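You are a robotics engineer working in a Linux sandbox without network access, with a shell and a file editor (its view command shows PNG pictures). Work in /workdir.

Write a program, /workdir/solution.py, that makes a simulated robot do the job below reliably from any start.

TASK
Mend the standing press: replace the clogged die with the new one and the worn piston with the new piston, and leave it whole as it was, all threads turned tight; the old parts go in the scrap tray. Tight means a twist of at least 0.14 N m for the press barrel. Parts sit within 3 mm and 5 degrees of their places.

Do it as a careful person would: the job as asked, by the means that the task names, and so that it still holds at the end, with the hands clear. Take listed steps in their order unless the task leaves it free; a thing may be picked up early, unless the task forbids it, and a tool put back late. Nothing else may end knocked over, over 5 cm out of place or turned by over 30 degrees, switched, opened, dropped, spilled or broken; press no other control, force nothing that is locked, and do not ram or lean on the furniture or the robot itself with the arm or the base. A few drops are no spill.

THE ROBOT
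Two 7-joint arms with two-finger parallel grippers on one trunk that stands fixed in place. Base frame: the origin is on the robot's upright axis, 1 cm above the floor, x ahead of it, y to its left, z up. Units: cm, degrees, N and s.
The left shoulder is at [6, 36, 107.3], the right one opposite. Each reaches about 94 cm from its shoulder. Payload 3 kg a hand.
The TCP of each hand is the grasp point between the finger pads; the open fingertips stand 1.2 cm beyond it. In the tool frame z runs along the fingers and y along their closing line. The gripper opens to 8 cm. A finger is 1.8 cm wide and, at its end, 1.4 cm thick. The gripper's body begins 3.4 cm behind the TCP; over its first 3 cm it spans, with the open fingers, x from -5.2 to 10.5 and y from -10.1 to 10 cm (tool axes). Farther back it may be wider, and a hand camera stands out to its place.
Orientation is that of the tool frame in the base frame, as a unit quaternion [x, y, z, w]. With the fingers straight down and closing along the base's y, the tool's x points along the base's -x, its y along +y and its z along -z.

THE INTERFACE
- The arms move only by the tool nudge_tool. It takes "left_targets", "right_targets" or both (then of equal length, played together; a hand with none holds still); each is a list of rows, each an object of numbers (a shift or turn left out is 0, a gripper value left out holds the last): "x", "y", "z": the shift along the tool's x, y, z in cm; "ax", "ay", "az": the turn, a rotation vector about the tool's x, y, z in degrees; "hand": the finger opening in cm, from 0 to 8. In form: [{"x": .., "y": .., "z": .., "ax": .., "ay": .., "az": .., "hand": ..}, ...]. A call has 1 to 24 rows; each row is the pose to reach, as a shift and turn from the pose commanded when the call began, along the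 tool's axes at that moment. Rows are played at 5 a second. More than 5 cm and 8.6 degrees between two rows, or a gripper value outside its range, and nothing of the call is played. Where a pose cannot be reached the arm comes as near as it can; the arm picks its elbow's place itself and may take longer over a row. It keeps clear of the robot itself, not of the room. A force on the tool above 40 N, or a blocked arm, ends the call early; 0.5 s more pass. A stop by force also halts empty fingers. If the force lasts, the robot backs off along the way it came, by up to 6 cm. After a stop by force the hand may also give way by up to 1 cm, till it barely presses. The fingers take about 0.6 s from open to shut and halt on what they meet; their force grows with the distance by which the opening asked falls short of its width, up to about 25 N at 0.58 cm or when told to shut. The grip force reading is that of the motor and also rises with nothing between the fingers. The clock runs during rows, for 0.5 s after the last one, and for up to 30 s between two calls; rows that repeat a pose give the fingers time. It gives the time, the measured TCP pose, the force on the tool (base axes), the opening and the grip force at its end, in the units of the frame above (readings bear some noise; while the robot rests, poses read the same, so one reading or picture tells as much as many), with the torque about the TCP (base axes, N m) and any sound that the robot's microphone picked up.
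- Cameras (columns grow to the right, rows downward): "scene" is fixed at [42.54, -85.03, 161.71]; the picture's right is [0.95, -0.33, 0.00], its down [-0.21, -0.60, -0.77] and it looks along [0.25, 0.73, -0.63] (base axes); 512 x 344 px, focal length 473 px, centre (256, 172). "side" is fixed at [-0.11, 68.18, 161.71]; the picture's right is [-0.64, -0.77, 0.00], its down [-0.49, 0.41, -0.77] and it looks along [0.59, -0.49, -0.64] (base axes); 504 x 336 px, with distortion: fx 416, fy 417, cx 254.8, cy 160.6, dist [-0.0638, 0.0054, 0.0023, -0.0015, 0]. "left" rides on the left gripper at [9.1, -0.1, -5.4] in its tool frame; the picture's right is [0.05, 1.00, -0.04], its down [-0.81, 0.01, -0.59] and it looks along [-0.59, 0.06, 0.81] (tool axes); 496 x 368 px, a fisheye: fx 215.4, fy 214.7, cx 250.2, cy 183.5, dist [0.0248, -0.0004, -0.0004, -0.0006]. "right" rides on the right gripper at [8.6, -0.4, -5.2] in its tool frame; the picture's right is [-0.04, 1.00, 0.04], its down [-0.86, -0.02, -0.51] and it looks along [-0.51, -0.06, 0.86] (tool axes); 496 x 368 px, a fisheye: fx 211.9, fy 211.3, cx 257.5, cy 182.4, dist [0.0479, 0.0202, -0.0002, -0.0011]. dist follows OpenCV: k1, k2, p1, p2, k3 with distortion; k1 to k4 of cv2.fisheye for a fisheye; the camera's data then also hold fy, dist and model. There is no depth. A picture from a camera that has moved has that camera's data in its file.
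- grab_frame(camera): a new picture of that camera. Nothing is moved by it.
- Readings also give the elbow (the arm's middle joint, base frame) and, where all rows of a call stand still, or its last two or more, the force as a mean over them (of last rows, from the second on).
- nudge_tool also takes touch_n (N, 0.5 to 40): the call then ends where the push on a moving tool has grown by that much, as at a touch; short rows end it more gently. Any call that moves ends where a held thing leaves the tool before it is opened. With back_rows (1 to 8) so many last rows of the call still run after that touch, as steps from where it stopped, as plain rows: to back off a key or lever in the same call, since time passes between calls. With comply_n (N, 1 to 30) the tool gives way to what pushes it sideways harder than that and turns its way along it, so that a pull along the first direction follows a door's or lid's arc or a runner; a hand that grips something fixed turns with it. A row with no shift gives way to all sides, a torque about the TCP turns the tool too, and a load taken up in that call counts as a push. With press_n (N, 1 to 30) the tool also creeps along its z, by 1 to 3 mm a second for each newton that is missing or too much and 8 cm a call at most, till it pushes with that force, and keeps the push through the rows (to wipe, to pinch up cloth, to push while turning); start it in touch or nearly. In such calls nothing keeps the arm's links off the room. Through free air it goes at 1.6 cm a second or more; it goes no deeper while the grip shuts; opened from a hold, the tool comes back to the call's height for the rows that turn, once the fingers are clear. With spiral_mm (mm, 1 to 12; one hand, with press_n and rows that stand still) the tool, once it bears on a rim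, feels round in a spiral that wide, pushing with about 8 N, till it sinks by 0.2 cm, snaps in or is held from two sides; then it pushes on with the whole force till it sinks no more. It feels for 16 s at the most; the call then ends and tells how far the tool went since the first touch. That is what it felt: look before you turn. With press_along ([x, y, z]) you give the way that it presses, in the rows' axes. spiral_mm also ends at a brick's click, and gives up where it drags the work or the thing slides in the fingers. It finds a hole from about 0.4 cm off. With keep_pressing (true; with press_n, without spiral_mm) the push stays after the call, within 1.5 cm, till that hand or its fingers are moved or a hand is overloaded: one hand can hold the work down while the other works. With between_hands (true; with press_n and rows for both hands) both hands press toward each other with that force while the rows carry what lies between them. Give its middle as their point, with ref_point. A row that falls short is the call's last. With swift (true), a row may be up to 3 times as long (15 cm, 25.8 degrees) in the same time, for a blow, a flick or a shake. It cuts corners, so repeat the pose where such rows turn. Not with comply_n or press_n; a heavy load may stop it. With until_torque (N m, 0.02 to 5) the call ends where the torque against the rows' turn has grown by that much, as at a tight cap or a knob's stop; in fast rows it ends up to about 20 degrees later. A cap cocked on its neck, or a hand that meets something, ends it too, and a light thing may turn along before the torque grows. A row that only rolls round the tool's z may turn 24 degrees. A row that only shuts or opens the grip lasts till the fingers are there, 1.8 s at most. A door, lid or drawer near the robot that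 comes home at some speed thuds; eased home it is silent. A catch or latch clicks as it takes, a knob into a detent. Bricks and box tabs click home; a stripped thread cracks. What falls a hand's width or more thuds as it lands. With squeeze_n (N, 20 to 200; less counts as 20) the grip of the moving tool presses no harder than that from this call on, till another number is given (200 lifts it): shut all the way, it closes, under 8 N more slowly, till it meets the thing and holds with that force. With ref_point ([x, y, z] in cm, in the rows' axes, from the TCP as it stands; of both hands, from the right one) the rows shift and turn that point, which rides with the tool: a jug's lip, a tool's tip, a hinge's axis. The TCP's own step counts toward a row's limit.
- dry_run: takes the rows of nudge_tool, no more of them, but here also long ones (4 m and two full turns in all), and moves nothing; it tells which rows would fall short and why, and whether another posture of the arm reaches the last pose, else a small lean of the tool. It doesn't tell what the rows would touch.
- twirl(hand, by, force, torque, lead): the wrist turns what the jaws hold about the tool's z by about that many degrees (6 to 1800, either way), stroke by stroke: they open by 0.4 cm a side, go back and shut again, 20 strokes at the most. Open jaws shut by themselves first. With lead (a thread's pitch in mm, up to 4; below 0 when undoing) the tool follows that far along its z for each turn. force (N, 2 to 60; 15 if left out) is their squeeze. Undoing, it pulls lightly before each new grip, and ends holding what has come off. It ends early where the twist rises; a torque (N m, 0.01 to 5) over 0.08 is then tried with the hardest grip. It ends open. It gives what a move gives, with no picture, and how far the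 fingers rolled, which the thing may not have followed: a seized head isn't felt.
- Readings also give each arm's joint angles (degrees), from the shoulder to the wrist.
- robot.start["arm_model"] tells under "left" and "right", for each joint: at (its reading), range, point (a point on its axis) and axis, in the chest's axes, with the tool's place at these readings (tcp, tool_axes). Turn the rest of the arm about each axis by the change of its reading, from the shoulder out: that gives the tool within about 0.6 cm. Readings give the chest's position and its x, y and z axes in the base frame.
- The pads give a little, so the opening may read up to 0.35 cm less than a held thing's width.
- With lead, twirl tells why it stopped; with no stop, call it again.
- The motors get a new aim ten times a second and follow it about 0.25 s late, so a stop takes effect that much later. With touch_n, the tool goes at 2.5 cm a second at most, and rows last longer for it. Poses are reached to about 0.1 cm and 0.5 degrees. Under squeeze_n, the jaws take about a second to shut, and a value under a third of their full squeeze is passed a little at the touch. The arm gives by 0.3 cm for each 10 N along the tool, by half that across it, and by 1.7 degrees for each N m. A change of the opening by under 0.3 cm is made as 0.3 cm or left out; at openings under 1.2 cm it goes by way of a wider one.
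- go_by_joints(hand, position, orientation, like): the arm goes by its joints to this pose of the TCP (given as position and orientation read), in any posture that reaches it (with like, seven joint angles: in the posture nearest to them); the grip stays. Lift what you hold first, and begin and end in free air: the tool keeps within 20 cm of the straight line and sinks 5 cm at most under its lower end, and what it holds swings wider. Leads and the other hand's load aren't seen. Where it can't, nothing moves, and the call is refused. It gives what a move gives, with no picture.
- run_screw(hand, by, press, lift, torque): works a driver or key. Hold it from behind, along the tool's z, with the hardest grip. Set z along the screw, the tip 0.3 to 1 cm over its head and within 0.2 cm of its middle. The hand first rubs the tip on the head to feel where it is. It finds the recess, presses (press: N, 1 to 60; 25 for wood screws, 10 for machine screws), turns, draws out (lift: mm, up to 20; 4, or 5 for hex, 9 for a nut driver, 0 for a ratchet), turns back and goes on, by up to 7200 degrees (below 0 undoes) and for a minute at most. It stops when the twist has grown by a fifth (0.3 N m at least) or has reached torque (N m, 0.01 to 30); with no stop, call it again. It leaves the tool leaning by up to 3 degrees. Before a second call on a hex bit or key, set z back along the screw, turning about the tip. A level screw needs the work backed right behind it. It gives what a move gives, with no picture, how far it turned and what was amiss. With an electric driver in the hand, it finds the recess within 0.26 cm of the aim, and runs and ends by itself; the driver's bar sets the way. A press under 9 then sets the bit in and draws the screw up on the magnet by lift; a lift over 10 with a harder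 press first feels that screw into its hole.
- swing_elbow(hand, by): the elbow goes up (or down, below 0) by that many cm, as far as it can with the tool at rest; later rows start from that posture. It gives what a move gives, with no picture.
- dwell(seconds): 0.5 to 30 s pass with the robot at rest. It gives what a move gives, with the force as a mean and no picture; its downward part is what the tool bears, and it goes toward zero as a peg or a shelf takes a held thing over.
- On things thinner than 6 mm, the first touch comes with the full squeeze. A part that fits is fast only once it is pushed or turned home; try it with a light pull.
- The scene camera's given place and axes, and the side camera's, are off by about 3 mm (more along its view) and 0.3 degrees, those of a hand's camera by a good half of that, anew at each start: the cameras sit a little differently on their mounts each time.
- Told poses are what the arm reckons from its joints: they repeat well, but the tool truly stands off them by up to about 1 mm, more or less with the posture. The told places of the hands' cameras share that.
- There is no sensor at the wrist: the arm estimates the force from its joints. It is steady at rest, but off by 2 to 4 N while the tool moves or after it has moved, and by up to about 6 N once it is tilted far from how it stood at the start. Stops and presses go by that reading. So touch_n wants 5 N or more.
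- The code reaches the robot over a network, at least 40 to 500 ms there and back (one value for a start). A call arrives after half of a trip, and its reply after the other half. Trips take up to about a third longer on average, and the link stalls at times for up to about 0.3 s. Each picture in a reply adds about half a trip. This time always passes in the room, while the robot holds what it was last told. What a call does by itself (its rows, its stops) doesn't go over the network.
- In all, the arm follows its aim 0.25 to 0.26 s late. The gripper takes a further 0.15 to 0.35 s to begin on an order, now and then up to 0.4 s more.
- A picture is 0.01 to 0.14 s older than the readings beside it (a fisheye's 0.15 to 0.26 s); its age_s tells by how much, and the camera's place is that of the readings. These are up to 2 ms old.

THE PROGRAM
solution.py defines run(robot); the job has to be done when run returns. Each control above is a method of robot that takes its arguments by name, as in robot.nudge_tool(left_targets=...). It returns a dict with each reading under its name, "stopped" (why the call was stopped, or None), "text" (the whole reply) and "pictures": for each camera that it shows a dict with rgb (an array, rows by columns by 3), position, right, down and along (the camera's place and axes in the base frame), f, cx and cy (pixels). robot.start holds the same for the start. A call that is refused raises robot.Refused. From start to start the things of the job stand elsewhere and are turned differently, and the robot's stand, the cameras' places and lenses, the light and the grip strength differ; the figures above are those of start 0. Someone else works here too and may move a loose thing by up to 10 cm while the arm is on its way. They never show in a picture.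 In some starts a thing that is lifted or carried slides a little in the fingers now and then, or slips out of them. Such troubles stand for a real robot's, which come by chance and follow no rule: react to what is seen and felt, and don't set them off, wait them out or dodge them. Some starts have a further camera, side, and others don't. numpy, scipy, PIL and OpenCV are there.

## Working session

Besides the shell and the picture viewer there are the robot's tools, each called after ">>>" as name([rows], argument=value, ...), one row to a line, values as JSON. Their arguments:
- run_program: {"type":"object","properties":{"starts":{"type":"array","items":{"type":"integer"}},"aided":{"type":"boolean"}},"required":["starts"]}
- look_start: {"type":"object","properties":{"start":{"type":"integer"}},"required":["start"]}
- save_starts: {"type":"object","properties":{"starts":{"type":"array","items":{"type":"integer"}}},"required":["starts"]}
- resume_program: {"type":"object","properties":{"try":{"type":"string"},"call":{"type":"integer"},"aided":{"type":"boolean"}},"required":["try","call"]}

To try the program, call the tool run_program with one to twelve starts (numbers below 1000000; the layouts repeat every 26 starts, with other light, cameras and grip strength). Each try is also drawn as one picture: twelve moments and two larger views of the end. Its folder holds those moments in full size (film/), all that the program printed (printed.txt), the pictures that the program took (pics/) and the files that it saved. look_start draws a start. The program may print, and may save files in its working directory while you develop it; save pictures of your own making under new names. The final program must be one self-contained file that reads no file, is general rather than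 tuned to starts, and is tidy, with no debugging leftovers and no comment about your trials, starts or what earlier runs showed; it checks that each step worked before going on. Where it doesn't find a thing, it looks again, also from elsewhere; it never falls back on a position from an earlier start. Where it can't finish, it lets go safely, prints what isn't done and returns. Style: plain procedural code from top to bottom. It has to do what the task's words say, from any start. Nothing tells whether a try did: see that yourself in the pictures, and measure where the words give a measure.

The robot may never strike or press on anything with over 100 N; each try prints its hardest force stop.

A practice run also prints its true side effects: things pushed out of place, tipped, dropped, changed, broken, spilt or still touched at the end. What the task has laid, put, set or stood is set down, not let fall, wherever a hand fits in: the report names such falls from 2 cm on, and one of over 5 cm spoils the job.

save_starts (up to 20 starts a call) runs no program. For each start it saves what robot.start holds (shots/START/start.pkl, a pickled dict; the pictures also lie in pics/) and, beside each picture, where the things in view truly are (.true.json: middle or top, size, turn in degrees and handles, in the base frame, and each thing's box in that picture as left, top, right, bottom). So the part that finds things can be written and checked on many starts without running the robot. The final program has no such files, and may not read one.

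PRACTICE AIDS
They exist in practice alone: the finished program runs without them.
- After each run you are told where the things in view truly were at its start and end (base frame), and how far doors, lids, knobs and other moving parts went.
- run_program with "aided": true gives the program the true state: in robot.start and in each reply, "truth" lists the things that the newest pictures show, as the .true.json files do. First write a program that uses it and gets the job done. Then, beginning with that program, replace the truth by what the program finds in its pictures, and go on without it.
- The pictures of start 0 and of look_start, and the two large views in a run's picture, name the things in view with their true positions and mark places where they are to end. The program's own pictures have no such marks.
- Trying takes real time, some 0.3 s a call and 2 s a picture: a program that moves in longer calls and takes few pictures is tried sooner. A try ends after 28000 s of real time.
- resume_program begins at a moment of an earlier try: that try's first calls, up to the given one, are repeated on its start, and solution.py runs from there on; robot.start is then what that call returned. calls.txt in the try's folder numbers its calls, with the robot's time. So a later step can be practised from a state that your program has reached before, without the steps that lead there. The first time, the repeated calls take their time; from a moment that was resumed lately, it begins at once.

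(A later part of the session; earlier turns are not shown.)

```bash
cd /workdir && cat src/d_find.py
```

```text
# ---------------------------------------------------------------- finding things

PARTS = {"bar": ("bar", "red"), "barrel": ("barrel", "brass"), "block": ("block", "tan"),
         "stand": ("stand", "wood"),
         "worn piston": ("piston", "pink"), "new piston": ("piston", "white"),
         "clogged die": ("die", "tarnish"), "new die": ("die", "brass")}
SCRAP = ("worn piston", "clogged die")
GROUNDED = ("block", "stand")
SEAT_HEIGHT = {"die": 5.75, "barrel": 8.05, "piston": 9.95, "bar": 14.15}
MAP_CORNER, MAP_STEP, MAP_SIZE = np.array([30.0, -70.0]), 0.5, (180, 310)


def map_points(z):
    """The middles of the cells of the map of the work place, at one height."""
    return np.dstack([np.dstack(np.indices(MAP_SIZE)) * MAP_STEP + MAP_CORNER, np.full(MAP_SIZE, z)])


def map_value(grid, points, *layer):
    cells = np.clip(np.round((points[..., :2] - MAP_CORNER) / MAP_STEP), 0, np.subtract(MAP_SIZE, 1)).astype(int)
    return grid[(*layer, cells[..., 0], cells[..., 1])]


def seen_at(views, images, points, others=(), doubt=0.3):
    """The mean of per-view images at points in the room, over the views that show each point."""
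    total, count = np.zeros(points.shape[:-1]), np.full(points.shape[:-1], doubt)
    for view, image in zip(views, images):
        pixels = project(view, points)
        shown = sample(view["clear"], pixels) > 0.5
        for item in others:
            shown[shown] = ~screened(item, camera(view)[0], points[shown], -0.15)
        total += shown * sample(image, pixels)
        count += shown
    return total / count


def seat(name, stand=None):
    """A part as it sits in the whole press."""
    stand, shape = stand or cell.things["stand"], PARTS[name][0]
    return dict(stand, solids=SHAPES[shape], shape=shape, point=to_base(stand, UP * SEAT_HEIGHT[shape]))


def whole_press(stand):
    return [stand, seat("bar", stand), seat("barrel", stand), seat("worn piston", stand)]


def strongest(scores, count, apart):
    """The indices of the highest peaks of an array."""
    peaks = np.argwhere((scores == ndimage.maximum_filter(scores, apart)) & (scores > 0))
    return [tuple(peak) for peak in peaks[np.argsort(-scores[tuple(peaks.T)])[:count]]]


def find_press(views):
    """The whole press, from its bar and bench as two wooden strips one above the other."""
    woods = [colour_map(view, "wood") for view in views]
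    tables, yaws = np.arange(66.0, 83.0, 2.0), np.arange(0, 180, 6)
    layers = [seen_at(views, woods, map_points(z)) for z in np.arange(tables[0] + 4, tables[-1] + 15, 2.0)]
    offsets = (np.dstack([*np.indices((71, 71)), np.full((71, 71), 35)]) - 35) * MAP_STEP
    scores = np.zeros((len(tables), len(yaws)) + MAP_SIZE, np.float32)
    for k, yaw in enumerate(yaws):
        along, across = np.abs(offsets @ heading(yaw)), np.abs(offsets @ heading(yaw + 90))
        kernels = []
        for half in (3.0, 1.5):
            inside = (along < 13) & (across < half)
            around = (along < 16.5) & (across < half + 3) & ~inside
            kernels.append(inside / inside.sum() - 0.8 * around / around.sum())
        for j in range(len(tables)):
            scores[j, k] = np.minimum(cv2.filter2D(layers[j], -1, kernels[0]), cv2.filter2D(layers[j + 5], -1, kernels[1]))
    fits = []
    for j, k, row, column in strongest(scores, 5, (1, 5, 9, 9)):
        guess = whole_press(thing("stand", map_points(tables[j])[row, column], turn(UP * yaws[k])))
        fits.append(fit(lambda n: shifted(guess, n[:3], UP * n[3], n[4]), [2, 2, 2, 5, 0.04], views,
                        reaches=(9, 7, 5, 4, 3, 2), spacing=0.8))
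    items, share = max(fits, key=lambda found: found[1], default=(None, 0))
    return items[0] if share > 0.4 else None


def edge_points(item, spacing):
    """Points in the room along all edges of an item."""
    return to_base(item, outline(item, to_base(item, [50.0, 0.0, 0.0]), spacing)[0])


def lowest(item):
    return edge_points(item, 0.4)[:, 2].min()


def attitudes(shape):
    """The ways in which a loose thing of this shape may lie."""
    if shape in ("bar", "stand", "block"):
        return [turn(UP * yaw) for yaw in (range(0, 360, 15) if shape == "block" else range(0, 180, 6))]
    tips, step = ((0, 35, 90), 60) if shape == "die" else ((0, 90, 180), 20)
    return [turn(UP * yaw) @ turn([0, tip, 0]) for tip in tips for yaw in range(0, 360 if tip % 180 else 1, step)]


def leanings(axes):
    """The ways in which the bar may be propped up or tipped, about a level guess."""
    return [axes @ turn(UP * yaw) @ turn([0, pitch, 0]) @ turn([tip, 0, 0])
            for yaw in (-5, 0, 5) for pitch in range(-30, 31, 10) for tip in (0, 45, 90, 135)]


def tilt(item):
    return length(swing(UP, item["axes"][:, 2]))


def on_edge(item):
    return item["shape"] == "bar" and abs(item["axes"][2, 1]) > abs(item["axes"][2, 2])


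def rest(name, item, match, views):
    """Prefer a pose in which the part stands flat on something, if the pictures bear it out."""
    axis = item["axes"][:, 2] * (-1 if item["shape"] == "die" and tilt(item) > 90 else 1)
    if name == "bar":
        item = dict(item, axes=item["axes"] @ turn([180 * (item["axes"][2, 1:].sum() < 0), 0, 0]))
        level = turn(UP * bearing(item["axes"][:, 0])) @ turn([90 * on_edge(item), 0, 0])
    else:
        item = dict(item, axes=turn(UP * bearing(axis)) @ turn([0, length(swing(UP, axis)), 0]))
        level = turn([0, 0 if axis[2] > 0 else 180, 0])
    choices = [(item, match - 0.05)]
    if level[:, 2] @ item["axes"][:, 2] > 0.7:
        flat = dict(item, axes=level)
        under = at_height(item["point"], lowest(flat))[None]
        floors = [cell.table] + [to_base(other, solid[1] + solid[2] * UP)[2] for other in other_things(name)
                                 for solid in other["solids"] if distance(dict(other, solids=[solid]), under) < 1.5]
        for floor in floors:
            if abs(floor - lowest(flat)) < 1.5:
                guess = dict(flat, point=flat["point"] + UP * (floor - lowest(flat)))
                choices.append(judge(name, guess, views, [0.5, 0.5, 1e-4, 1e-4, 1e-4, 3]))
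    return max(choices, key=lambda pair: pair[1])


def overlap(item, places, views, colours, others=()):
    """How well the item's silhouette, put at each of the places, covers its colour and no more."""
    shared, joint = np.zeros(len(places)), np.full(len(places), 0.1)
    for view, colour in zip(views, colours):
        inside = covered(view, item)
        if inside.sum() < 20:
            continue
        band = int(2 + 0.2 * np.sqrt(inside.sum()))
        around = cv2.dilate(inside.astype(np.uint8), np.ones((2 * band + 1,) * 2)) > inside
        left, top, width, height = cv2.boundingRect((inside | around).astype(np.uint8))
        window = np.s_[top:top + height, left:left + width]
        corners = project(view, places) - project(view, item["point"]) + [left, top]
        low = np.floor(np.clip(corners.min(0), -200, 500))
        size = tuple((np.clip(corners.max(0) - low, 0, 500) + [width + 2, height + 2]).astype(int).tolist())
        known, mine = (cv2.warpAffine(image, np.c_[np.eye(2), -low], size) for image in colour)
        hit, due, spill = (sample(cv2.matchTemplate(image, mask[window].astype(np.float32), cv2.TM_CCORR), corners - low)
                           for image, mask in ((mine, inside), (known, inside), (mine, around)))
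        shared += hit / inside.sum()
        joint += (due + spill) / inside.sum()
    return shared / joint


def colour_evidence(name, views, point):
    """For each view, the pixels that can tell of a part near the point, and those with its colour."""
    evidence = []
    for view in views:
        known = view["clear"].copy()
        eye = camera(view)[0]
        across = turn(swing(UP, unit(point - eye)))[:, :2].T
        disc = point + np.mgrid[-6:6.1:0.25, -6:6.1:0.25].reshape(2, -1).T @ across
        blocked = np.zeros(len(disc), bool)
        for item in other_things(name):
            blocked |= screened(item, eye, disc + 2.0 * unit(eye - disc))
        for pixel in project(view, disc[blocked]).round().astype(int).tolist():
            cv2.circle(known, pixel, int(1 + 45 / length(point - eye)), 0, -1)
        evidence.append((known, known * colour_map(view, PARTS[name][1]).astype(np.float32)))
    return evidence


def other_things(*names):
    """All things but the named ones, where the stand includes what is mounted on it."""
    names = (*names, *cell.mounted) if "stand" in names else names
    return [item for name, item in cell.things.items() if name not in names]


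def marks_match(bar, views):
    """How well the bar's ends and holes match: only they tell where it lies along its length."""
    marks = dict(bar, solids=[box((x, x), 1.5, 0.7) for x in (-13.5, 13.5)] + bar["solids"][1:])
    return fit(lambda n: shifted([marks], n), [0.05] * 3, views, [bar, *other_things("bar")], (3, 2), 0.15)[1]


def judge(name, item, views, spread, reaches=(5, 3, 2)):
    """Refine a guess at a part's pose. Gives the part and how well it matches (0 to 1)."""
    (item,), share = fit(lambda n: shifted([item], n[:3], n[3:]), spread, views, other_things(name), reaches)
    if name == "bar":
        share *= ramp(marks_match(item, views), 0.1, 0.7)
    cover = overlap(item, item["point"][None], views, colour_evidence(name, views, item["point"]))[0]
    return item, np.sqrt(max(0.0, share * cover))


def guess_poses(name, views, point, span, ways):
    """The three poses round a point, as (cover, item), in which a thing's silhouette covers its colour best."""
    shape, evidence, guesses = PARTS[name][0], colour_evidence(name, views, point), []
    steps = np.mgrid[-span:span + 0.1:0.33, -span:span + 0.1:0.33, -3:3.1:0.33].reshape(3, -1).T
    for axes in ways:
        item = thing(shape, point, axes)
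        if name in GROUNDED or lowest(item) < cell.table:
            item["point"][2] += cell.table - lowest(item)
        gaps = lowest(item) + steps[:, 2] - cell.table
        places = item["point"] + steps[(gaps > -0.2) & (gaps < (0.2 if name in GROUNDED else 9))]
        covers = overlap(item, places, views, evidence)
        guesses.append((covers.max(), dict(item, point=places[covers.argmax()])))
    return sorted(guesses, key=lambda guess: -guess[0])[:3]


def locate(name, views, near, radius):
    """Search views from several places for a loose part, however it lies. Gives it and its match."""
    (shape, colour), grounded = PARTS[name], name in GROUNDED
    heights = {"block": [0.6], "stand": [4.0]}.get(shape, np.arange(0.7, 9.0))
    cells = np.stack([map_points(cell.table + z) for z in heights])
    inside = (length((cells - near)[..., :2]) < radius) & cell.in_reach
    rivals = [item for item in other_things(name, *cell.lost) if item["shape"] in ("die", "piston", "barrel") and not grounded]
    for rival in rivals:
        inside[inside] = distance(rival, cells[inside]) > 0.8
    scores = np.zeros(inside.shape)
    scores[inside] = seen_at(views, [colour_map(view, colour) for view in views], cells[inside], other_things(name), 0.6)
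    blur = 4.0 if grounded else 1.5
    scores = ndimage.gaussian_filter(scores, (0.5, blur, blur)) - 0.8 * ndimage.gaussian_filter(scores, (0, 4 * blur, 4 * blur))
    span, guesses = {"bar": 12.0, "stand": 12.0, "block": 5.0}.get(shape, 2.5), []
    for peak in strongest(scores - 0.1, 5, (7, 9, 9)):
        guesses += guess_poses(name, views, cells[peak], span, attitudes(shape))
    if shape == "bar" and guesses:
        _, flat = max(guesses, key=lambda guess: guess[0])
        guesses += guess_poses(name, views, flat["point"], 4.0, leanings(flat["axes"]))
    spread = [1, 1, 1e-4, 1e-4, 1e-4, 10] if grounded else [1, 1, 1, 10, 10, 10]
    reaches = (9, 7, 5, 3, 2) if grounded or shape == "bar" else (5, 3, 2)
    guesses = [item for cover, item in guesses if cover > 0.7 * max(best for best, _ in guesses)]
    if shape == "bar":
        fits = [fit(lambda n: shifted([item], n[:3], n[3:]), spread, views, other_things(name), reaches) for item in guesses]
        guesses = [max((shifted([bar], x * bar["axes"][:, 0])[0] for x in np.arange(-8, 8, 0.25)),
                       key=lambda item: marks_match(item, views))
                   for (bar,), _ in sorted(fits, key=lambda found: -found[1])[:3]]
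    found = [judge(name, item, views, spread, reaches) for item in guesses]
    if shape == "block":
        found += [judge(name, shifted([item], 0, UP * 180)[0], views, spread) for item, _ in found]
    if not grounded:
        found = [rest(name, item, match, views) for item, match in found
                 if all(distance(rival, item["point"][None]) > 0 for rival in rivals)]
    return max(found, key=lambda pair: pair[1], default=(None, 0.0))


def distance(item, points):
    """The signed distance of points from the item's solids."""
    own, gaps = to_own(item, points), [np.full(points.shape[:-1], 99.0)]
    for kind, middle, half in item["solids"]:
        if kind != "hole":
            over = np.abs(own - middle) - half
            if kind == "cylinder":
                over = np.stack([length((own - middle)[..., :2]) - half[0], over[..., 2]], -1)
            gaps.append(length(np.maximum(over, 0)) + np.minimum(over.max(-1), 0))
    return np.min(gaps, 0) * item["scale"]


def dark_walls(view):
    return colour_map(view, "table") * ramp(cv2.morphologyEx(view["light"], cv2.MORPH_BLACKHAT, np.ones((35, 35))), 0.05, 0.45)


def find_tray(views):
    """The scrap tray, from its four dark walls round a floor of the table's colour, or None."""
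    rim = 2.9
    cells = map_points(cell.table + 0.75 * rim)
    tables = [colour_map(view, "table") for view in views]
    dark = ndimage.maximum_filter(seen_at(views, map(dark_walls, views), cells, other_things("tray")), 2)
    floor = ramp(ndimage.uniform_filter(seen_at(views, tables, cells, other_things("tray"), 0.01), 20), 0.4, 0.65)
    halves, best = np.arange(10, 19), (0.13, None)
    for yaw in range(0, 90, 3):
        sides = []
        for way in (heading(yaw)[:2], heading(yaw + 90)[:2]):
            offsets = np.dstack(np.indices((25, 25))) - 12
            across, along = np.abs(offsets @ way), np.abs(offsets @ [way[1], -way[0]])
            core, flank = ramp(across, 1.2, 0.2) * (along < 9), ramp(np.abs(across - 4), 1.5, 0.5) * (along < 9)
            lines = cv2.filter2D(dark, -1, core / core.sum() - 0.7 * flank / flank.sum())
            sides.append(np.array([np.minimum(*(cv2.warpAffine(lines, np.c_[np.eye(2), k * way[::-1]], MAP_SIZE[::-1])
                                                for k in (-half, half))) for half in halves]))
        first, second = (side.max(0) for side in sides)
        scores = floor * (np.minimum(first, second) + (first + second) / 2) / 2
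        peak = np.unravel_index(scores.argmax(), MAP_SIZE)
        if scores[peak] > best[0]:
            x, y = (halves[side[:, peak[0], peak[1]].argmax()] * MAP_STEP for side in sides)
            solids = [box(x, y, (0, 0.5))] + [box((k * x - 0.5, k * x + 0.5), y, (0, rim)) for k in (-1, 1)] \
                + [box(x, (k * y - 0.5, k * y + 0.5), (0, rim)) for k in (-1, 1)]
            best = scores[peak], dict(solids=solids, shape="tray", point=at_height(cells[peak], cell.table),
                                      axes=turn(UP * yaw), scale=1.0)
    return best[1]


def map_clutter(views):
    """Chart the bare table, and how high the things that the job doesn't name may stand on it."""
    tables, plain = [], []
    for view in views:
        tables.append(ndimage.minimum_filter(colour_map(view, "table"), 3))
        detail = np.abs(cv2.GaussianBlur(view["light"], (0, 0), 0.7) - cv2.GaussianBlur(view["light"], (0, 0), 2.5))
        plain.append(tables[-1] * ramp(ndimage.maximum_filter(detail, 3), 0.07, 0.035))
    cells = map_points(cell.table)
    known = np.zeros(MAP_SIZE, bool)
    for item in cell.things.values():
        for z in (0.5, 2.0, 4.0, 6.5):
            known |= distance(item, cells + z * UP) < 1.2
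    marked = (seen_at(views, plain, cells, other_things()) < 0.55) & ~known
    cell.bare = ~ndimage.binary_opening(ndimage.binary_closing(marked, iterations=2) | marked, np.ones((4, 4)))
    patches, _ = ndimage.label(ndimage.binary_opening(cell.bare, iterations=2))
    main = np.argwhere(patches == map_value(patches, cell.things["stand"]["point"]))[:, ::-1]
    hull = cv2.convexHull(main.astype(np.int32))
    top = cv2.fillConvexPoly(np.zeros(MAP_SIZE, np.uint8), hull, 1) > 0
    cell.bare &= top
    cell.top = np.maximum.accumulate(top, 0)
    # Behind the table's front edge, a place counts as filled up to where some view shows the table through it.
    columns = np.flatnonzero(top.any(0))
    rows = top.argmax(0)[columns]
    slope = np.median(rows[30:] - rows[:-30]) / 30
    front = slope * np.arange(MAP_SIZE[1]) + np.median(rows - slope * columns)
    hidden = (np.arange(MAP_SIZE[0])[:, None] > front + 4) & ~cell.bare
    heights = 2.2 * hidden
    for z in range(2, 28):
        hidden[hidden] = seen_at(views, tables, cells[hidden] + z * UP) < 0.05
        heights[hidden] = z + 1
    cell.clutter = np.array([cv2.dilate(heights, cv2.getStructuringElement(cv2.MORPH_ELLIPSE, (4 * radius + 1,) * 2))
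                             for radius in range(7)])
    reach = np.min([length((cells - shoulder)[..., :2]) for shoulder in SHOULDER.values()], 0)
    cell.in_reach = cell.top & (reach < 93) & (ndimage.minimum_filter(heights, 5) < 14)
```

```bash
cd /workdir && cat src/e_plan.py
```

```text
# ---------------------------------------------------------------- choosing poses and ways

def hand_balls(width):
    """Balls (x, y, z, radius) in tool axes that cover the fingers, the body and the camera."""
    fingers = [(x, side * (width / 2 + y), z, radius) for side in (-1, 1) for x, y, z, radius in
               ((-0.35, 0.7, 0.5, 0.72), (0.35, 0.7, 0.5, 0.72), (0, 1.15, -0.7, 1.15), (0, 1.9, -2.4, 1.5))]
    body = [(0, y, -5.6, 2.3) for y in range(-8, 9, 2)] + [(0, y, -8.5, 3.1) for y in (-7, -3.5, 0, 3.5, 7)]
    extras = [(-3, -0.8, -6, 2.3), (-3, 0.8, -6, 2.3), (9.2, 0, -5.6, 2.3), (10.3, 0, -7.3, 2.4), (6, 0, -9.5, 2),
              (0, 0, -13.7, 4.5), (0, 0, -19.7, 5), (0, 0, -24.2, 5)]
    return np.array(fingers), np.array(body + extras)


def arm_posture(hand, points, axes):
    """For tool poses: how far the wrist is from the shoulder, its roll, and balls over the forearm."""
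    along, shoulder = axes[:, :, 2], SHOULDER[hand]
    flange, elbow = points - 20.7 * along, shoulder + 30 * UP
    for _ in range(3):
        outward = unit(np.cross(along, np.cross(flange - elbow, along)))
        wrist = flange - 8.8 * outward
        stretch, way = length(wrist - shoulder), unit(wrist - shoulder)
        bend = np.arccos(np.clip((39.28 ** 2 + stretch ** 2 - 32.66 ** 2) / (78.56 * stretch), -1, 1))[:, None] + 0.212
        forearm = way * np.cos(bend) - unit(UP - way[:, 2:] * way) * np.sin(bend)
        elbow = wrist - 38.4 * forearm
    inner = np.cross(along, outward) * SIDE[hand]
    roll = np.degrees(np.arctan2((axes[:, :, 0] * inner).sum(1), -(axes[:, :, 0] * outward).sum(1)))
    back, aside, radii = np.array([(0, 0, 5), (0, 4, 5), (0, 8.2, 5), (22.5, 0, 6), (18, 5, 5),
                                   (5, 9.5, 3), (8, 9, 3), (11, 8.5, 3), (14, 8, 3)]).T
    middles = wrist[:, None] - back[:, None] * forearm[:, None] + aside[:, None] * inner[:, None]
    return stretch, wrap(roll, -225.0), middles, radii


def pose_costs(hand, points, axes, width, obstacles, load=None):
    """How unwelcome each tool pose is; infinite where it is out of reach or touches something."""
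    stretch, roll, arm, arm_radii = arm_posture(hand, points, axes)
    costs = np.where((stretch < 71.2) & (roll > -200) & (roll < 110), ramp(stretch, 68.5, 71.2), np.inf)
    able = np.isfinite(costs)
    fingers, body = hand_balls(width)
    balls = np.vstack([fingers, body] + ([] if load is None else [load]))
    middles = np.concatenate([points[able, None] + balls[:, :3] @ axes[able].transpose(0, 2, 1), arm[able]], 1)
    radii = np.r_[balls[:, 3], arm_radii]
    least = np.repeat([0.05, 0.4, 1.0], [len(fingers), len(balls) - len(fingers), len(arm_radii)])
    gaps = middles[..., 2] - radii - cell.table
    clutter = sum(np.clip(map_value(cell.clutter, middles, np.round(share * radii).astype(int)) - gaps, 0, 4).max(1, initial=0)
                  for share in (0.0, 0.5, 1.0))
    for item in obstacles:
        near = length(middles - item["point"]) - radii < (23 if item["shape"] in ("stand", "bar", "tray") else 11)
        gaps[near] = np.minimum(gaps[near], distance(item, middles[near]) - np.broadcast_to(radii, near.shape)[near])
    tight = ramp(gaps, 2 * least + 0.9, least) ** 2
    costs[able] += np.where((gaps > least).all(1), 0.6 * clutter + 0.5 * tight[:, :len(fingers)].sum(1)
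                            + 3 * tight[:, len(fingers):].max(1), np.inf)
    return costs


def repeat_costs(points, axes):
    """A pose that has been tried in vain is unwelcome, and after two tries ruled out."""
    tries = sum((length(points - point) < 1.5) & ((axes * tried).sum((-1, -2)) > 2.7) for point, tried in cell.tried)
    return np.where(tries < 2, 4 * tries, np.inf)


def grasp_for(shape, pitch, low=False):
    """A part gripped with its axis pitched against the fingers: its place and axes in the tool, and its width."""
    size = cell.scale
    pinch, depth, width = {"die": (UP * (0.55 - 0.3 * size), 0.85, 3.0),
                           "piston": (UP * -1.5, 0.45, 2.38) if low else (UP * 2.8 * size, 0.45, 3.0),
                           "barrel": (UP * -2.3, 0.45, 4.44) if low else (UP * (3.4 * size - 0.45), 0.75, 3.06),
                           "bar": (np.array([8.0 - ROD_X * size, 0.0, 0.0]), 0.75, 3.0)}[shape]
    axes = turn([0, pitch, 0]) @ facing(0)
    return UP * depth - axes @ pinch, axes, width * size


def slid(grasp, shift, pitch):
    """A grasp after the part has shifted, in tool axes, and pitched about the pads."""
    pads, axes = 0.7 * UP, turn([0, pitch, 0])
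    return pads + axes @ (grasp[0] + shift - pads), axes @ grasp[1], grasp[2]


def bar_grasps():
    """Deep and shallow grasps all along the bar, for one that lies awkwardly."""
    middle = 0.75 * UP, facing(0), 3.0 * cell.scale
    return [slid(middle, [x, 0, z], pitch) for x in np.linspace(-11, 11, 9) for z in (0, 0.45) for pitch in range(-30, 31, 15)]


def holds(hand, name, places, grasp, spare=1.5):
    """The cheapest way to come down on each of the places (cost, item) with this grasp, best first."""
    if not places:
        return []
    spins = turn(np.arange(0.0, 360.0, 180 if name == "bar" else 10 if len(places) == 1 else 20)[:, None] * UP)
    axes = (np.array([item["axes"] for _, item in places])[:, None] @ spins @ grasp[1].T).reshape(-1, 3, 3)
    points = np.repeat([item["point"] for _, item in places], len(spins), 0) - axes @ grasp[0]
    lean = np.degrees(np.arccos(np.clip(-axes[:, 2, 2], -1, 1)))
    costs = np.repeat([cost for cost, _ in places], len(spins)) + np.where(lean < 62, lean / 25, np.inf)
    costs += 6 * np.abs(axes[:, 2, 1]) + np.abs(arm_posture(hand, points, axes)[1] + 20) / 400
    costs += 3 * ramp(abs(grasp[0][0]), 4.5, 11)
    costs += repeat_costs(points, axes)
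    width = grasp[2] + spare
    for rise in (0.0, 2.0, 4.5, 8.0):
        able = np.isfinite(costs)
        costs[able] += (0.3 if rise else 1) * pose_costs(hand, points[able] + rise * UP, axes[able], width, other_things(name))
    corners = [[x, y * grasp[2] / 2, FINGERTIP] for x in (-0.9, 0.9) for y in (-1, 1)]
    able = np.isfinite(costs)
    tips = points[able, None] + corners @ axes[able].transpose(0, 2, 1)
    gaps = np.min([tips[..., 2] - cell.table] + [distance(item, tips) for item in other_things(name)], 0)
    costs[able] += np.where((gaps > 0.06).all(1), 0, np.inf)
    best = costs.reshape(len(places), -1).argmin(1) + np.arange(len(places)) * len(spins)
    return [dict(cost=costs[k], hand=hand, point=points[k], axes=axes[k], width=width, grasp=grasp,
                 item=places[k // len(spins)][1]) for k in best[np.argsort(costs[best])] if np.isfinite(costs[k])]


def picks(name, hands, grasps):
    """The ways to take hold of a part where it lies, best first."""
    item, found = cell.things[name], []
    for hand in hands:
        for grasp in grasps:
            ways = [hold for spare in (2.2, 1.1)
                    for hold in holds(hand, name, [(0.3 * (hand == "right") + 2.2 - spare, item)], grasp, spare)]
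            found += sorted(ways, key=lambda hold: hold["cost"])[:1]
    return sorted(found, key=lambda hold: hold["cost"])


def best_transfer(name, places):
    """The cheapest hold of a part with which the same hand can set it on one of the places, or None."""
    if not places:
        return None
    shape, tilts = PARTS[name][0], np.array([tilt(cell.things[name]), tilt(places[0][1])])
    ends = (False, True) if tilts.min() > 45 else (False,)
    grasps = [grasp_for(shape, pitch, low) for pitch in range(-180, 180, 10) for low in ends
              if np.abs(abs(pitch) - tilts).max() < 55]
    if name == "bar" and name not in cell.mounted:
        grasps = bar_grasps()
    best, least = None, np.inf
    for pick in picks(name, SIDE, grasps):
        hopeful = [place for place in places if pick["cost"] + place[0] < least]
        for put in holds(pick["hand"], name, hopeful, pick["grasp"])[:1]:
            if pick["cost"] + put["cost"] < least:
                best, least = dict(pick, put=put), pick["cost"] + put["cost"]
    return best


def pushes(name):
    """The ways to push a part toward more room, as (cost, hand, start, end, axes), best first."""
    item, others, rim, found = cell.things[name], other_things(name), edge_points(cell.things[name], 1.0), []
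    level, far = (item["point"][2] + 0.6, 2.5) if on_edge(item) else (lowest(item) + 0.5, 4.5)
    if name == "bar":
        aims = [(yaw, x) for yaw in (90, 270) for x in range(-8, 9, 2)] + [(0, 0), (180, 0)] * (not on_edge(item))
    else:
        aims = [(yaw, 0) for yaw in range(0, 360, 20)]
    for yaw, x in aims:
        way = heading(yaw + bearing(item["axes"][:, 0]))
        rooms = [min(distance(other, rim + t * way).min() for other in others) for t in np.linspace(0, far, 4)]
        cost = abs(x) / 8 + 3 * ramp(rooms[-1], 6, 0) + 20 * ramp(min(rooms) - min(rooms[0], 0), -0.1, -0.5)
        cost += 10 * (2 - map_value(cell.bare, rim + far * way).mean() - map_value(cell.top, rim + 2 * far * way).mean())
        back = at_height(to_base(item, [x, 0, 0]), level + FINGERTIP) + ((rim - item["point"]) @ way).min() * way
        for hand, about, lean in itertools.product(SIDE, range(0, 360, 45), (-15, 0, 15)):
            start = back - (2.7 if about % 180 else 1.4) * way
            points = start + np.vstack([np.outer([8, 4.5, 2], UP), np.outer(np.linspace(0, far + 0.5, 5), way)])
            axes = np.array([facing(bearing(way) + about, lean * np.cross(UP, way))] * len(points))
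            costs = np.r_[pose_costs(hand, points[:4], axes[:4], 0, [item]), pose_costs(hand, points, axes, 0, others)]
            found.append((cost + costs.max() + repeat_costs(start, axes[0]), hand, start, points[-1], axes[0]))
    return sorted((push for push in found if push[0] < 20), key=lambda push: push[0])


def resting(item, axes, points, floor):
    """Copies of the item with these axes that rest on a floor over each of the points."""
    item = dict(item, axes=axes)
    z = floor + item["point"][2] - lowest(item)
    return [dict(item, point=at_height(point, z)) for point in points]


def table_places(name, lying=False):
    """Bare spots of the table, as (cost, item), from which the part can be taken up again."""
    item, cells = cell.things[name], map_points(cell.table)
    edge = ndimage.distance_transform_edt(cell.top) * MAP_STEP
    room = ndimage.distance_transform_edt(cell.bare | (edge < 1.5) & cell.top.any(0)) * MAP_STEP
    for other in other_things(name):
        gap = distance(other, cells + UP * (3.5 if other["shape"] == "stand" else 1.0))
        room = np.minimum(room, gap - (0 if other["shape"] in ("tray", "block", "bar") else 1.2))
    cells = cells[::4, ::4][((length(cells - cell.things["stand"]["point"]) < 45) & (edge > 3.5))[::4, ::4]]
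    base = 2.5 * ramp(map_value(edge, cells), 10 if name == "bar" else 16, 3) + length(cells - cell.things["stand"]["point"]) / 25
    if name == "barrel" and "new die" not in cell.mounted:
        base += 3 * ramp(length(cells - cell.things["new die"]["point"]), 14, 7)
    if name == "bar":
        ways, half = [turn(UP * yaw) @ cell.things["stand"]["axes"] for yaw in range(0, 180, 10)], 12.5
    elif lying:
        tip = 35 if item["shape"] == "die" else 88
        ways, half = [turn(UP * yaw) @ turn([0, tip, 0]) for yaw in range(90, 271, 30)], 3.0
    else:
        ways, half = [np.eye(3)], 0.0
    places = []
    for axes in ways:
        spine = cells + np.linspace(-half, half, 15)[:, None, None] * axes[:, 2 if lying else 0] * cell.scale
        least = map_value(room, spine).min(0)
        costs = base + 3 * ramp(least, 5.5, 2.1) ** 2 + 12 * (map_value(edge, spine) < 1.5).mean(0)
        free = least > (2.8 if name == "barrel" else 2.1)
        places += zip(costs[free], resting(item, axes, cells[free], cell.table))
    places = sorted(places, key=lambda place: place[0])[:4000 if name == "bar" else 250 * len(ways)]
    users = [nearer_hand(cell.things["tray"]["point"])] if name in SCRAP else fitters()
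    usable = [(0.6 * hold["cost"] + 4 * k, hold["item"]) for k, user in enumerate(users)
              for hold in holds(user, name, places, grasp_for(item["shape"], 40 * lying))]
    return sorted(usable, key=lambda place: place[0])[:150]


def fitters():
    """The hands that reach the press with their fingers straight down."""
    point = to_base(cell.things["stand"], [UP * NECK_TOP, UP * (ROD_TOP + 6)])
    return [hand for hand in SIDE if arm_posture(hand, point, np.array([facing(0)] * 2))[0].max() < 70.8]


def nearer_hand(point):
    return min(SHOULDER, key=lambda hand: length(point - SHOULDER[hand]))


def tray_places(name, lying=False):
    """Free spots on the scrap tray's floor, as (cost, item). The piston leaves a way in for the die."""
    tray, item, places = cell.things["tray"], cell.things[name], []
    spots = np.mgrid[-1:1.1:0.5, -1:1.1:0.5, 0:1].reshape(3, -1).T
    points = to_base(tray, spots * (tray["solids"][0][2] - (4.8 if lying else 3.2)))
    outward = bearing(tray["point"] - SHOULDER[nearer_hand(tray["point"])])
    if lying:
        ways, points = [turn(UP * yaw) @ turn([0, 88, 0]) for yaw in range(0, 360, 45)], points[[0, 4, 20, 24]]
    else:
        ways = [turn(heading(outward - 90) * tip) for tip in ((0, 12, 24) if name == "clogged die" else (0,))]
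    for axes in ways:
        for place in resting(item, axes, points, cell.table + 0.45):
            rim = edge_points(place, 0.8)
            gap = min(distance(other, rim).min() for other in other_things(name, "tray"))
            if gap > 0.6:
                places.append((2 * ramp(gap, 2.5, 0.6), place))
    if name == "worn piston":
        for k, (cost, cell.things[name]) in enumerate(places):
            later = tray_places("clogged die")
            costs = [hold["cost"] for hand in SIDE for pitch in (-20, 0, 20)
                     for hold in holds(hand, "clogged die", later, grasp_for("die", pitch))]
            places[k] = cost + min(costs, default=15), cell.things[name]
        cell.things[name] = item
    return places


def outlooks(hand, target, count, height):
    """Upright tool poses, at least height over the table, that show a point from different sides."""
    yaws, backs, heights = np.mgrid[0:360:15, -4:17:4, height:30:3].reshape(3, -1).astype(float)
    ways = np.array([heading(yaw) for yaw in yaws])
    points = at_height(target, cell.table) - backs[:, None] * ways + heights[:, None] * UP
    axes = turn(yaws[:, None] * UP) @ facing(0)
    sights = unit(points - 9 * ways + 5 * UP - target)
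    costs = (heights - height) / 6 + np.abs(backs) / 6 + 3 * ramp(sights[:, 2], 0.7, 0.4)
    costs += np.abs(arm_posture(hand, points, axes)[1] - cell.reading[hand + "_joint angles"][6]) / 300
    for item in other_things(carried(hand)):
        if distance(item, target[None]) > 1.5:
            costs += 4 * screened(item, target, target + 15 * sights, -1.0)
    for rise in (-1.5, 3.0):
        costs += pose_costs(hand, points + rise * UP, axes, opening(hand), other_things(carried(hand)), load_balls(hand))
    poses = []
    while len(poses) < count and np.isfinite(costs).any():
        k = costs.argmin()
        poses.append((points[k], axes[k]))
        costs += 5 * ramp(length(sights - sights[k]), 0.6, 0.0)
    return poses


def carried(hand):
    return cell.held["name"] if cell.held and cell.held["hand"] == hand else None


def in_hand(grasp, pose):
    """The held part as it lies in the room with the tool at this pose."""
    return dict(cell.things[cell.held["name"]], point=pose[0] + pose[1] @ grasp[0], axes=pose[1] @ grasp[1])


def load_balls(hand):
    if not carried(hand):
        return None
    points = edge_points(in_hand(cell.held["grasp"], (np.zeros(3), np.eye(3))), 1.5)
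    return np.c_[points, np.full(len(points), 0.5)]


def cruise_height(hand, start, end, width):
    """The least height to which the ends of a straight way must be raised for the hand and its load to pass."""
    top = cell.table + ROD_TOP * cell.scale + 11
    for z in np.arange(min(start[0][2], end[0][2]), top, 1.5):
        first, last = ((at_height(point, max(z, point[2])), axes) for point, axes in (start, end))
        points, axes = map(np.array, zip(first, *line(hand, first, last, 1.5)))
        costs = pose_costs(hand, points, axes, width, other_things(carried(hand)), load_balls(hand))
        if np.isfinite(costs).all() and costs.max() < max(costs[0], costs[-1]) + 0.3:
            return z
    return top
```

```bash
cd /workdir && cat src/f_watch.py
```

```text
# ---------------------------------------------------------------- getting about and keeping watch

def fly(hand, point, axes):
    """Go up, across and down to a pose, clear of all that is known."""
    start, start_axes = cell.aim[hand]
    z = cruise_height(hand, (start, start_axes), (point, axes), opening(hand))
    legs = (at_height(start, max(z, start[2])), start_axes), (at_height(point, max(z, point[2])), axes), (point, axes)
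    for leg in legs:
        if length(leg[0] - cell.aim[hand][0]) > 0.2 or not np.allclose(leg[1], cell.aim[hand][1], atol=0.02):
            stop = move(hand, *leg)
            if stop and (cell.reading["stopped"] or leg is legs[-1]):
                raise Mishap(f"the {hand} hand stopped on its way ({stop})")


def park(hand):
    point = np.array([44.0, 44.0 * SIDE[hand], 106.0])
    if length(tool(hand)[0] - point) > 2:
        fly(hand, point, facing(0))


def travel(hand, point, axes):
    """Take a hand to a pose, with the other one out of its way."""
    park("right" if hand == "left" else "left")
    fly(hand, point, axes)


def rise(hand, by):
    return move(hand, cell.aim[hand][0] + UP * by, step=0.7)


def lower(hand, point, axes, beyond=0.5):
    """Come down on a pose till something is touched. Gives how far above the pose that was."""
    if tool(hand)[0][2] < point[2] + 0.8 or not move(hand, point + 0.45 * UP, axes, step=0.22, touch_n=7):
        move(hand, point - beyond * UP, axes, step=0.08, touch_n=6)
    return tool(hand)[0][2] - point[2]


def feel(hand, point):
    """Touch a top with the shut fingers. Gives how far above the point it lies."""
    pose = point + UP * FINGERTIP, facing(bearing(cell.things["stand"]["axes"][:, 0]) - 45)
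    travel(hand, pose[0] + 2.5 * UP, pose[1])
    grip(hand, 0)
    height = lower(hand, *pose, beyond=1.5)
    if height > 0.35:
        rise(hand, 0.5)
        height += lower(hand, pose[0] + height * UP, pose[1])
    rise(hand, 2.5)
    return height


def look_from(hand, point, roll):
    """A view with the fingers down at a point, or as near to it as the arm reaches."""
    outward = at_height(point - SHOULDER[hand], 0)
    travel(hand, point - unit(outward) * max(0, length(outward) - 75), facing(bearing(outward) + SIDE[hand] * roll))
    return look(hand)


def press_parts():
    return [cell.things[name] for name in ("stand", *cell.mounted)]


def place_press(stand):
    cell.things["stand"], cell.table, cell.scale = stand, stand["point"][2], stand["scale"]
    cell.things.update({name: seat(name) for name in cell.mounted})


def refit_press(views):
    """Follow small shifts and turns of the press. Tells whether the views show it about where it was."""
    fits = []
    for yaw in sorted(range(-21, 22, 3), key=abs):
        parts = shifted(press_parts(), 0, UP * yaw)
        fits.append(fit(lambda n: shifted(parts, [n[0], n[1], 0], UP * n[2]), [0.4, 0.4, 2], views,
                        other_things("stand"), (8, 5, 3, 2, 2), 0.4))
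        if fits[-1][1] > 0.65:
            break
    items, share = max(fits, key=lambda found: found[1])
    if share > 0.55:
        place_press(items[0])
    return share > 0.55


def refit(name, views):
    """Follow small shifts of a loose thing. Tells whether the views show it about where it was."""
    item = cell.things[name]
    if name == "tray":
        walls = to_base(item, [middle + t * half * (half == half.max()) + half * UP / 2
                               for _, middle, half in item["solids"][1:] for t in np.linspace(-0.7, 0.7, 9)])
        shown, dark = (seen_at(views, images, walls, other_things(name), 0.01).sum() for images in (
            [view["clear"] for view in views], [ndimage.maximum_filter(dark_walls(view), 15) for view in views]))
        return dark > 0.35 * shown - 1
    item, match = judge(name, item, views, [0.5, 0.5, 1e-4, 1e-4, 1e-4, 4], (8, 5, 3, 2))
    if match > 0.42:
        cell.things[name] = item
    return match > 0.42


def shows(view, name):
    """Whether a view ought to show most of a thing, from near by."""
    item = cell.things[name]
    points = to_base(item, outline(item, view["eye"], 1.0)[0])
    return length(item["point"] - view["tool"][0]) < 20 and \
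        seen_at([view], [view["clear"]], points, other_things(name), 0.01).mean() > 0.7


def review(view, *targets):
    """Check in a view that the targets and the things round them are still in their places."""
    targets = ["stand" if name in cell.mounted else name for name in targets]
    for name in list(cell.things):
        if name not in (*cell.mounted, carried(view["hand"])) and (name in targets or shows(view, name)):
            before = dict(cell.things)
            if not (refit_press([view]) if name == "stand" else refit(name, [view])):
                cell.lost.append(name)
            if name not in targets:
                cell.things = before
    if cell.lost:
        raise Mishap("not seen in place: " + ", ".join(cell.lost))


def views_round(target, count, height):
    """Views of a point from several sides."""
    hand = cell.held["hand"] if cell.held else nearer_hand(target + [0, 8, 0])
    if not cell.held and opening(hand) < 7:
        grip(hand, 8)
    views = []
    for pose in outlooks(hand, target, count, height):
        travel(hand, *pose)
        views.append(look(hand))
    return views


def record(name, item):
    """Take a thing's new place for true."""
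    if name in cell.mounted and length(item["point"] - seat(name)["point"]) > 1:
        cell.mounted.remove(name)
    cell.things[name] = item
    place_press(cell.things["stand"])


def study(name, guess):
    """Find a thing's pose from close by a guess at it. Tells whether it is there."""
    before = dict(cell.things), list(cell.mounted)
    record(name, guess)
    views = views_round(guess["point"], 3, 24 if name == "stand" else 13)
    item, match = locate(name, views, guess["point"], 14 if name in ("bar", "stand") else 6)
    cell.things, cell.mounted = before
    found = match > (0.66 if name == "bar" else 0.52)
    if found:
        record(name, item)
    return found


def seek(name):
    """Look for a thing round its last place, then over the rest of the table."""
    stand = cell.things["stand"]
    last = cell.things.get(name, stand)["point"]
    for target in [last] + [to_base(stand, [x, -8, 0]) for x in (22, -22, 0, 42, -42)]:
        views = views_round(at_height(target, cell.table), 3, 26 if "stand" in cell.lost else 20)
        if name == "tray":
            tray = find_tray(views)
            if tray:
                return record(name, tray)
        else:
            item, match = locate(name, views, target, 26)
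            if match > 0.35 and study(name, item):
                return
    if name != "block":
        raise Stuck(f"the {name} is nowhere to be seen")
    cell.things.pop(name, None)


def first_sight():
    """Find the press roughly, from high above the table. Gives the views."""
    views = [make_view(hand, cell.reading["pictures"][hand]) for hand in SIDE if cell.reading is cell.robot.start]
    for x, y, yaw in ((62, 20, 0), (70, 30, 60), (66, 20, -30)):
        for hand in sorted(SIDE, key=lambda hand: SIDE[hand] * tool(hand)[0][1]):
            move(hand, np.array([x, 4 + SIDE[hand] * y, 110.0]), facing(-SIDE[hand] * yaw))
            views.append(look(hand))
        stand = find_press(views)
        if stand:
            place_press(stand)
            return views
    raise Stuck("the press is nowhere to be seen")


def measure_press(views):
    """Fit the whole press's place, height and size, and the last view's camera. Gives the match."""
    parts = press_parts()
    items, share = fit(lambda n: shifted(parts, n[:3], UP * n[3], n[4]), [1.5, 1.5, 1.5, 4, 0.04], views[::-1],
                       reaches=(10, 7, 5, 3, 2, 2), spacing=0.6, trim_spread=[0.2, 0.2, 0.001, 0.1, 0.1, 0.1])
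    place_press(items[0])
    return share


def survey():
    """Find the press, the tray and the spares, chart the table, and true up both hand cameras."""
    views = first_sight()
    for spot, roll in (([0, 0, 28], 0), *(([0, 0, 22], roll) for roll in (90, 0, -90, -180)),
                       *(([22, -8, 22], roll) for roll in (-90, 0, 90))):
        views.append(look_from("left", to_base(cell.things["stand"], spot), roll))
        share = measure_press(views)
    if share < 0.55:
        raise Mishap("the press doesn't show clearly")
    stand, over, beside = cell.things["stand"], views[-8:-3], views[-3:]
    height = feel("left", to_base(cell.things["bar"], 0.7 * UP))
    if abs(height) > 1.2:
        raise Mishap("the bar isn't felt where it is seen")
    cell.trim["left"] = cell.trim["left"] - height * np.eye(6)[2]
    place_press(shifted(press_parts(), height * UP)[0])

    across = [look_from("right", to_base(stand, [x, -4, z]), roll)
              for x, z, roll in ((-22, 26, 0), (-22, 26, -90), (-6, 23, -150), (-6, 23, -30), (-6, 23, 90))]
    fit(lambda n: press_parts(), [], across, reaches=(7, 5, 3, 2, 2), spacing=0.6, trim_spread=[0.2] * 6)
    tray = find_tray(across[:2] + over[:2])
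    if tray:
        cell.things["tray"] = tray
    map_clutter(over + beside + across)
    for name in ("block", "new piston", "new die", "block"):
        item, match = locate(name, beside + over[-2:], stand["point"], 45)
        if match > 0.4:
            cell.things[name] = item
    map_clutter(over + beside + across)
    for name in ("tray", "new piston", "new die"):
        if name not in cell.things or name != "tray" and not study(name, cell.things[name]):
            seek(name)
```

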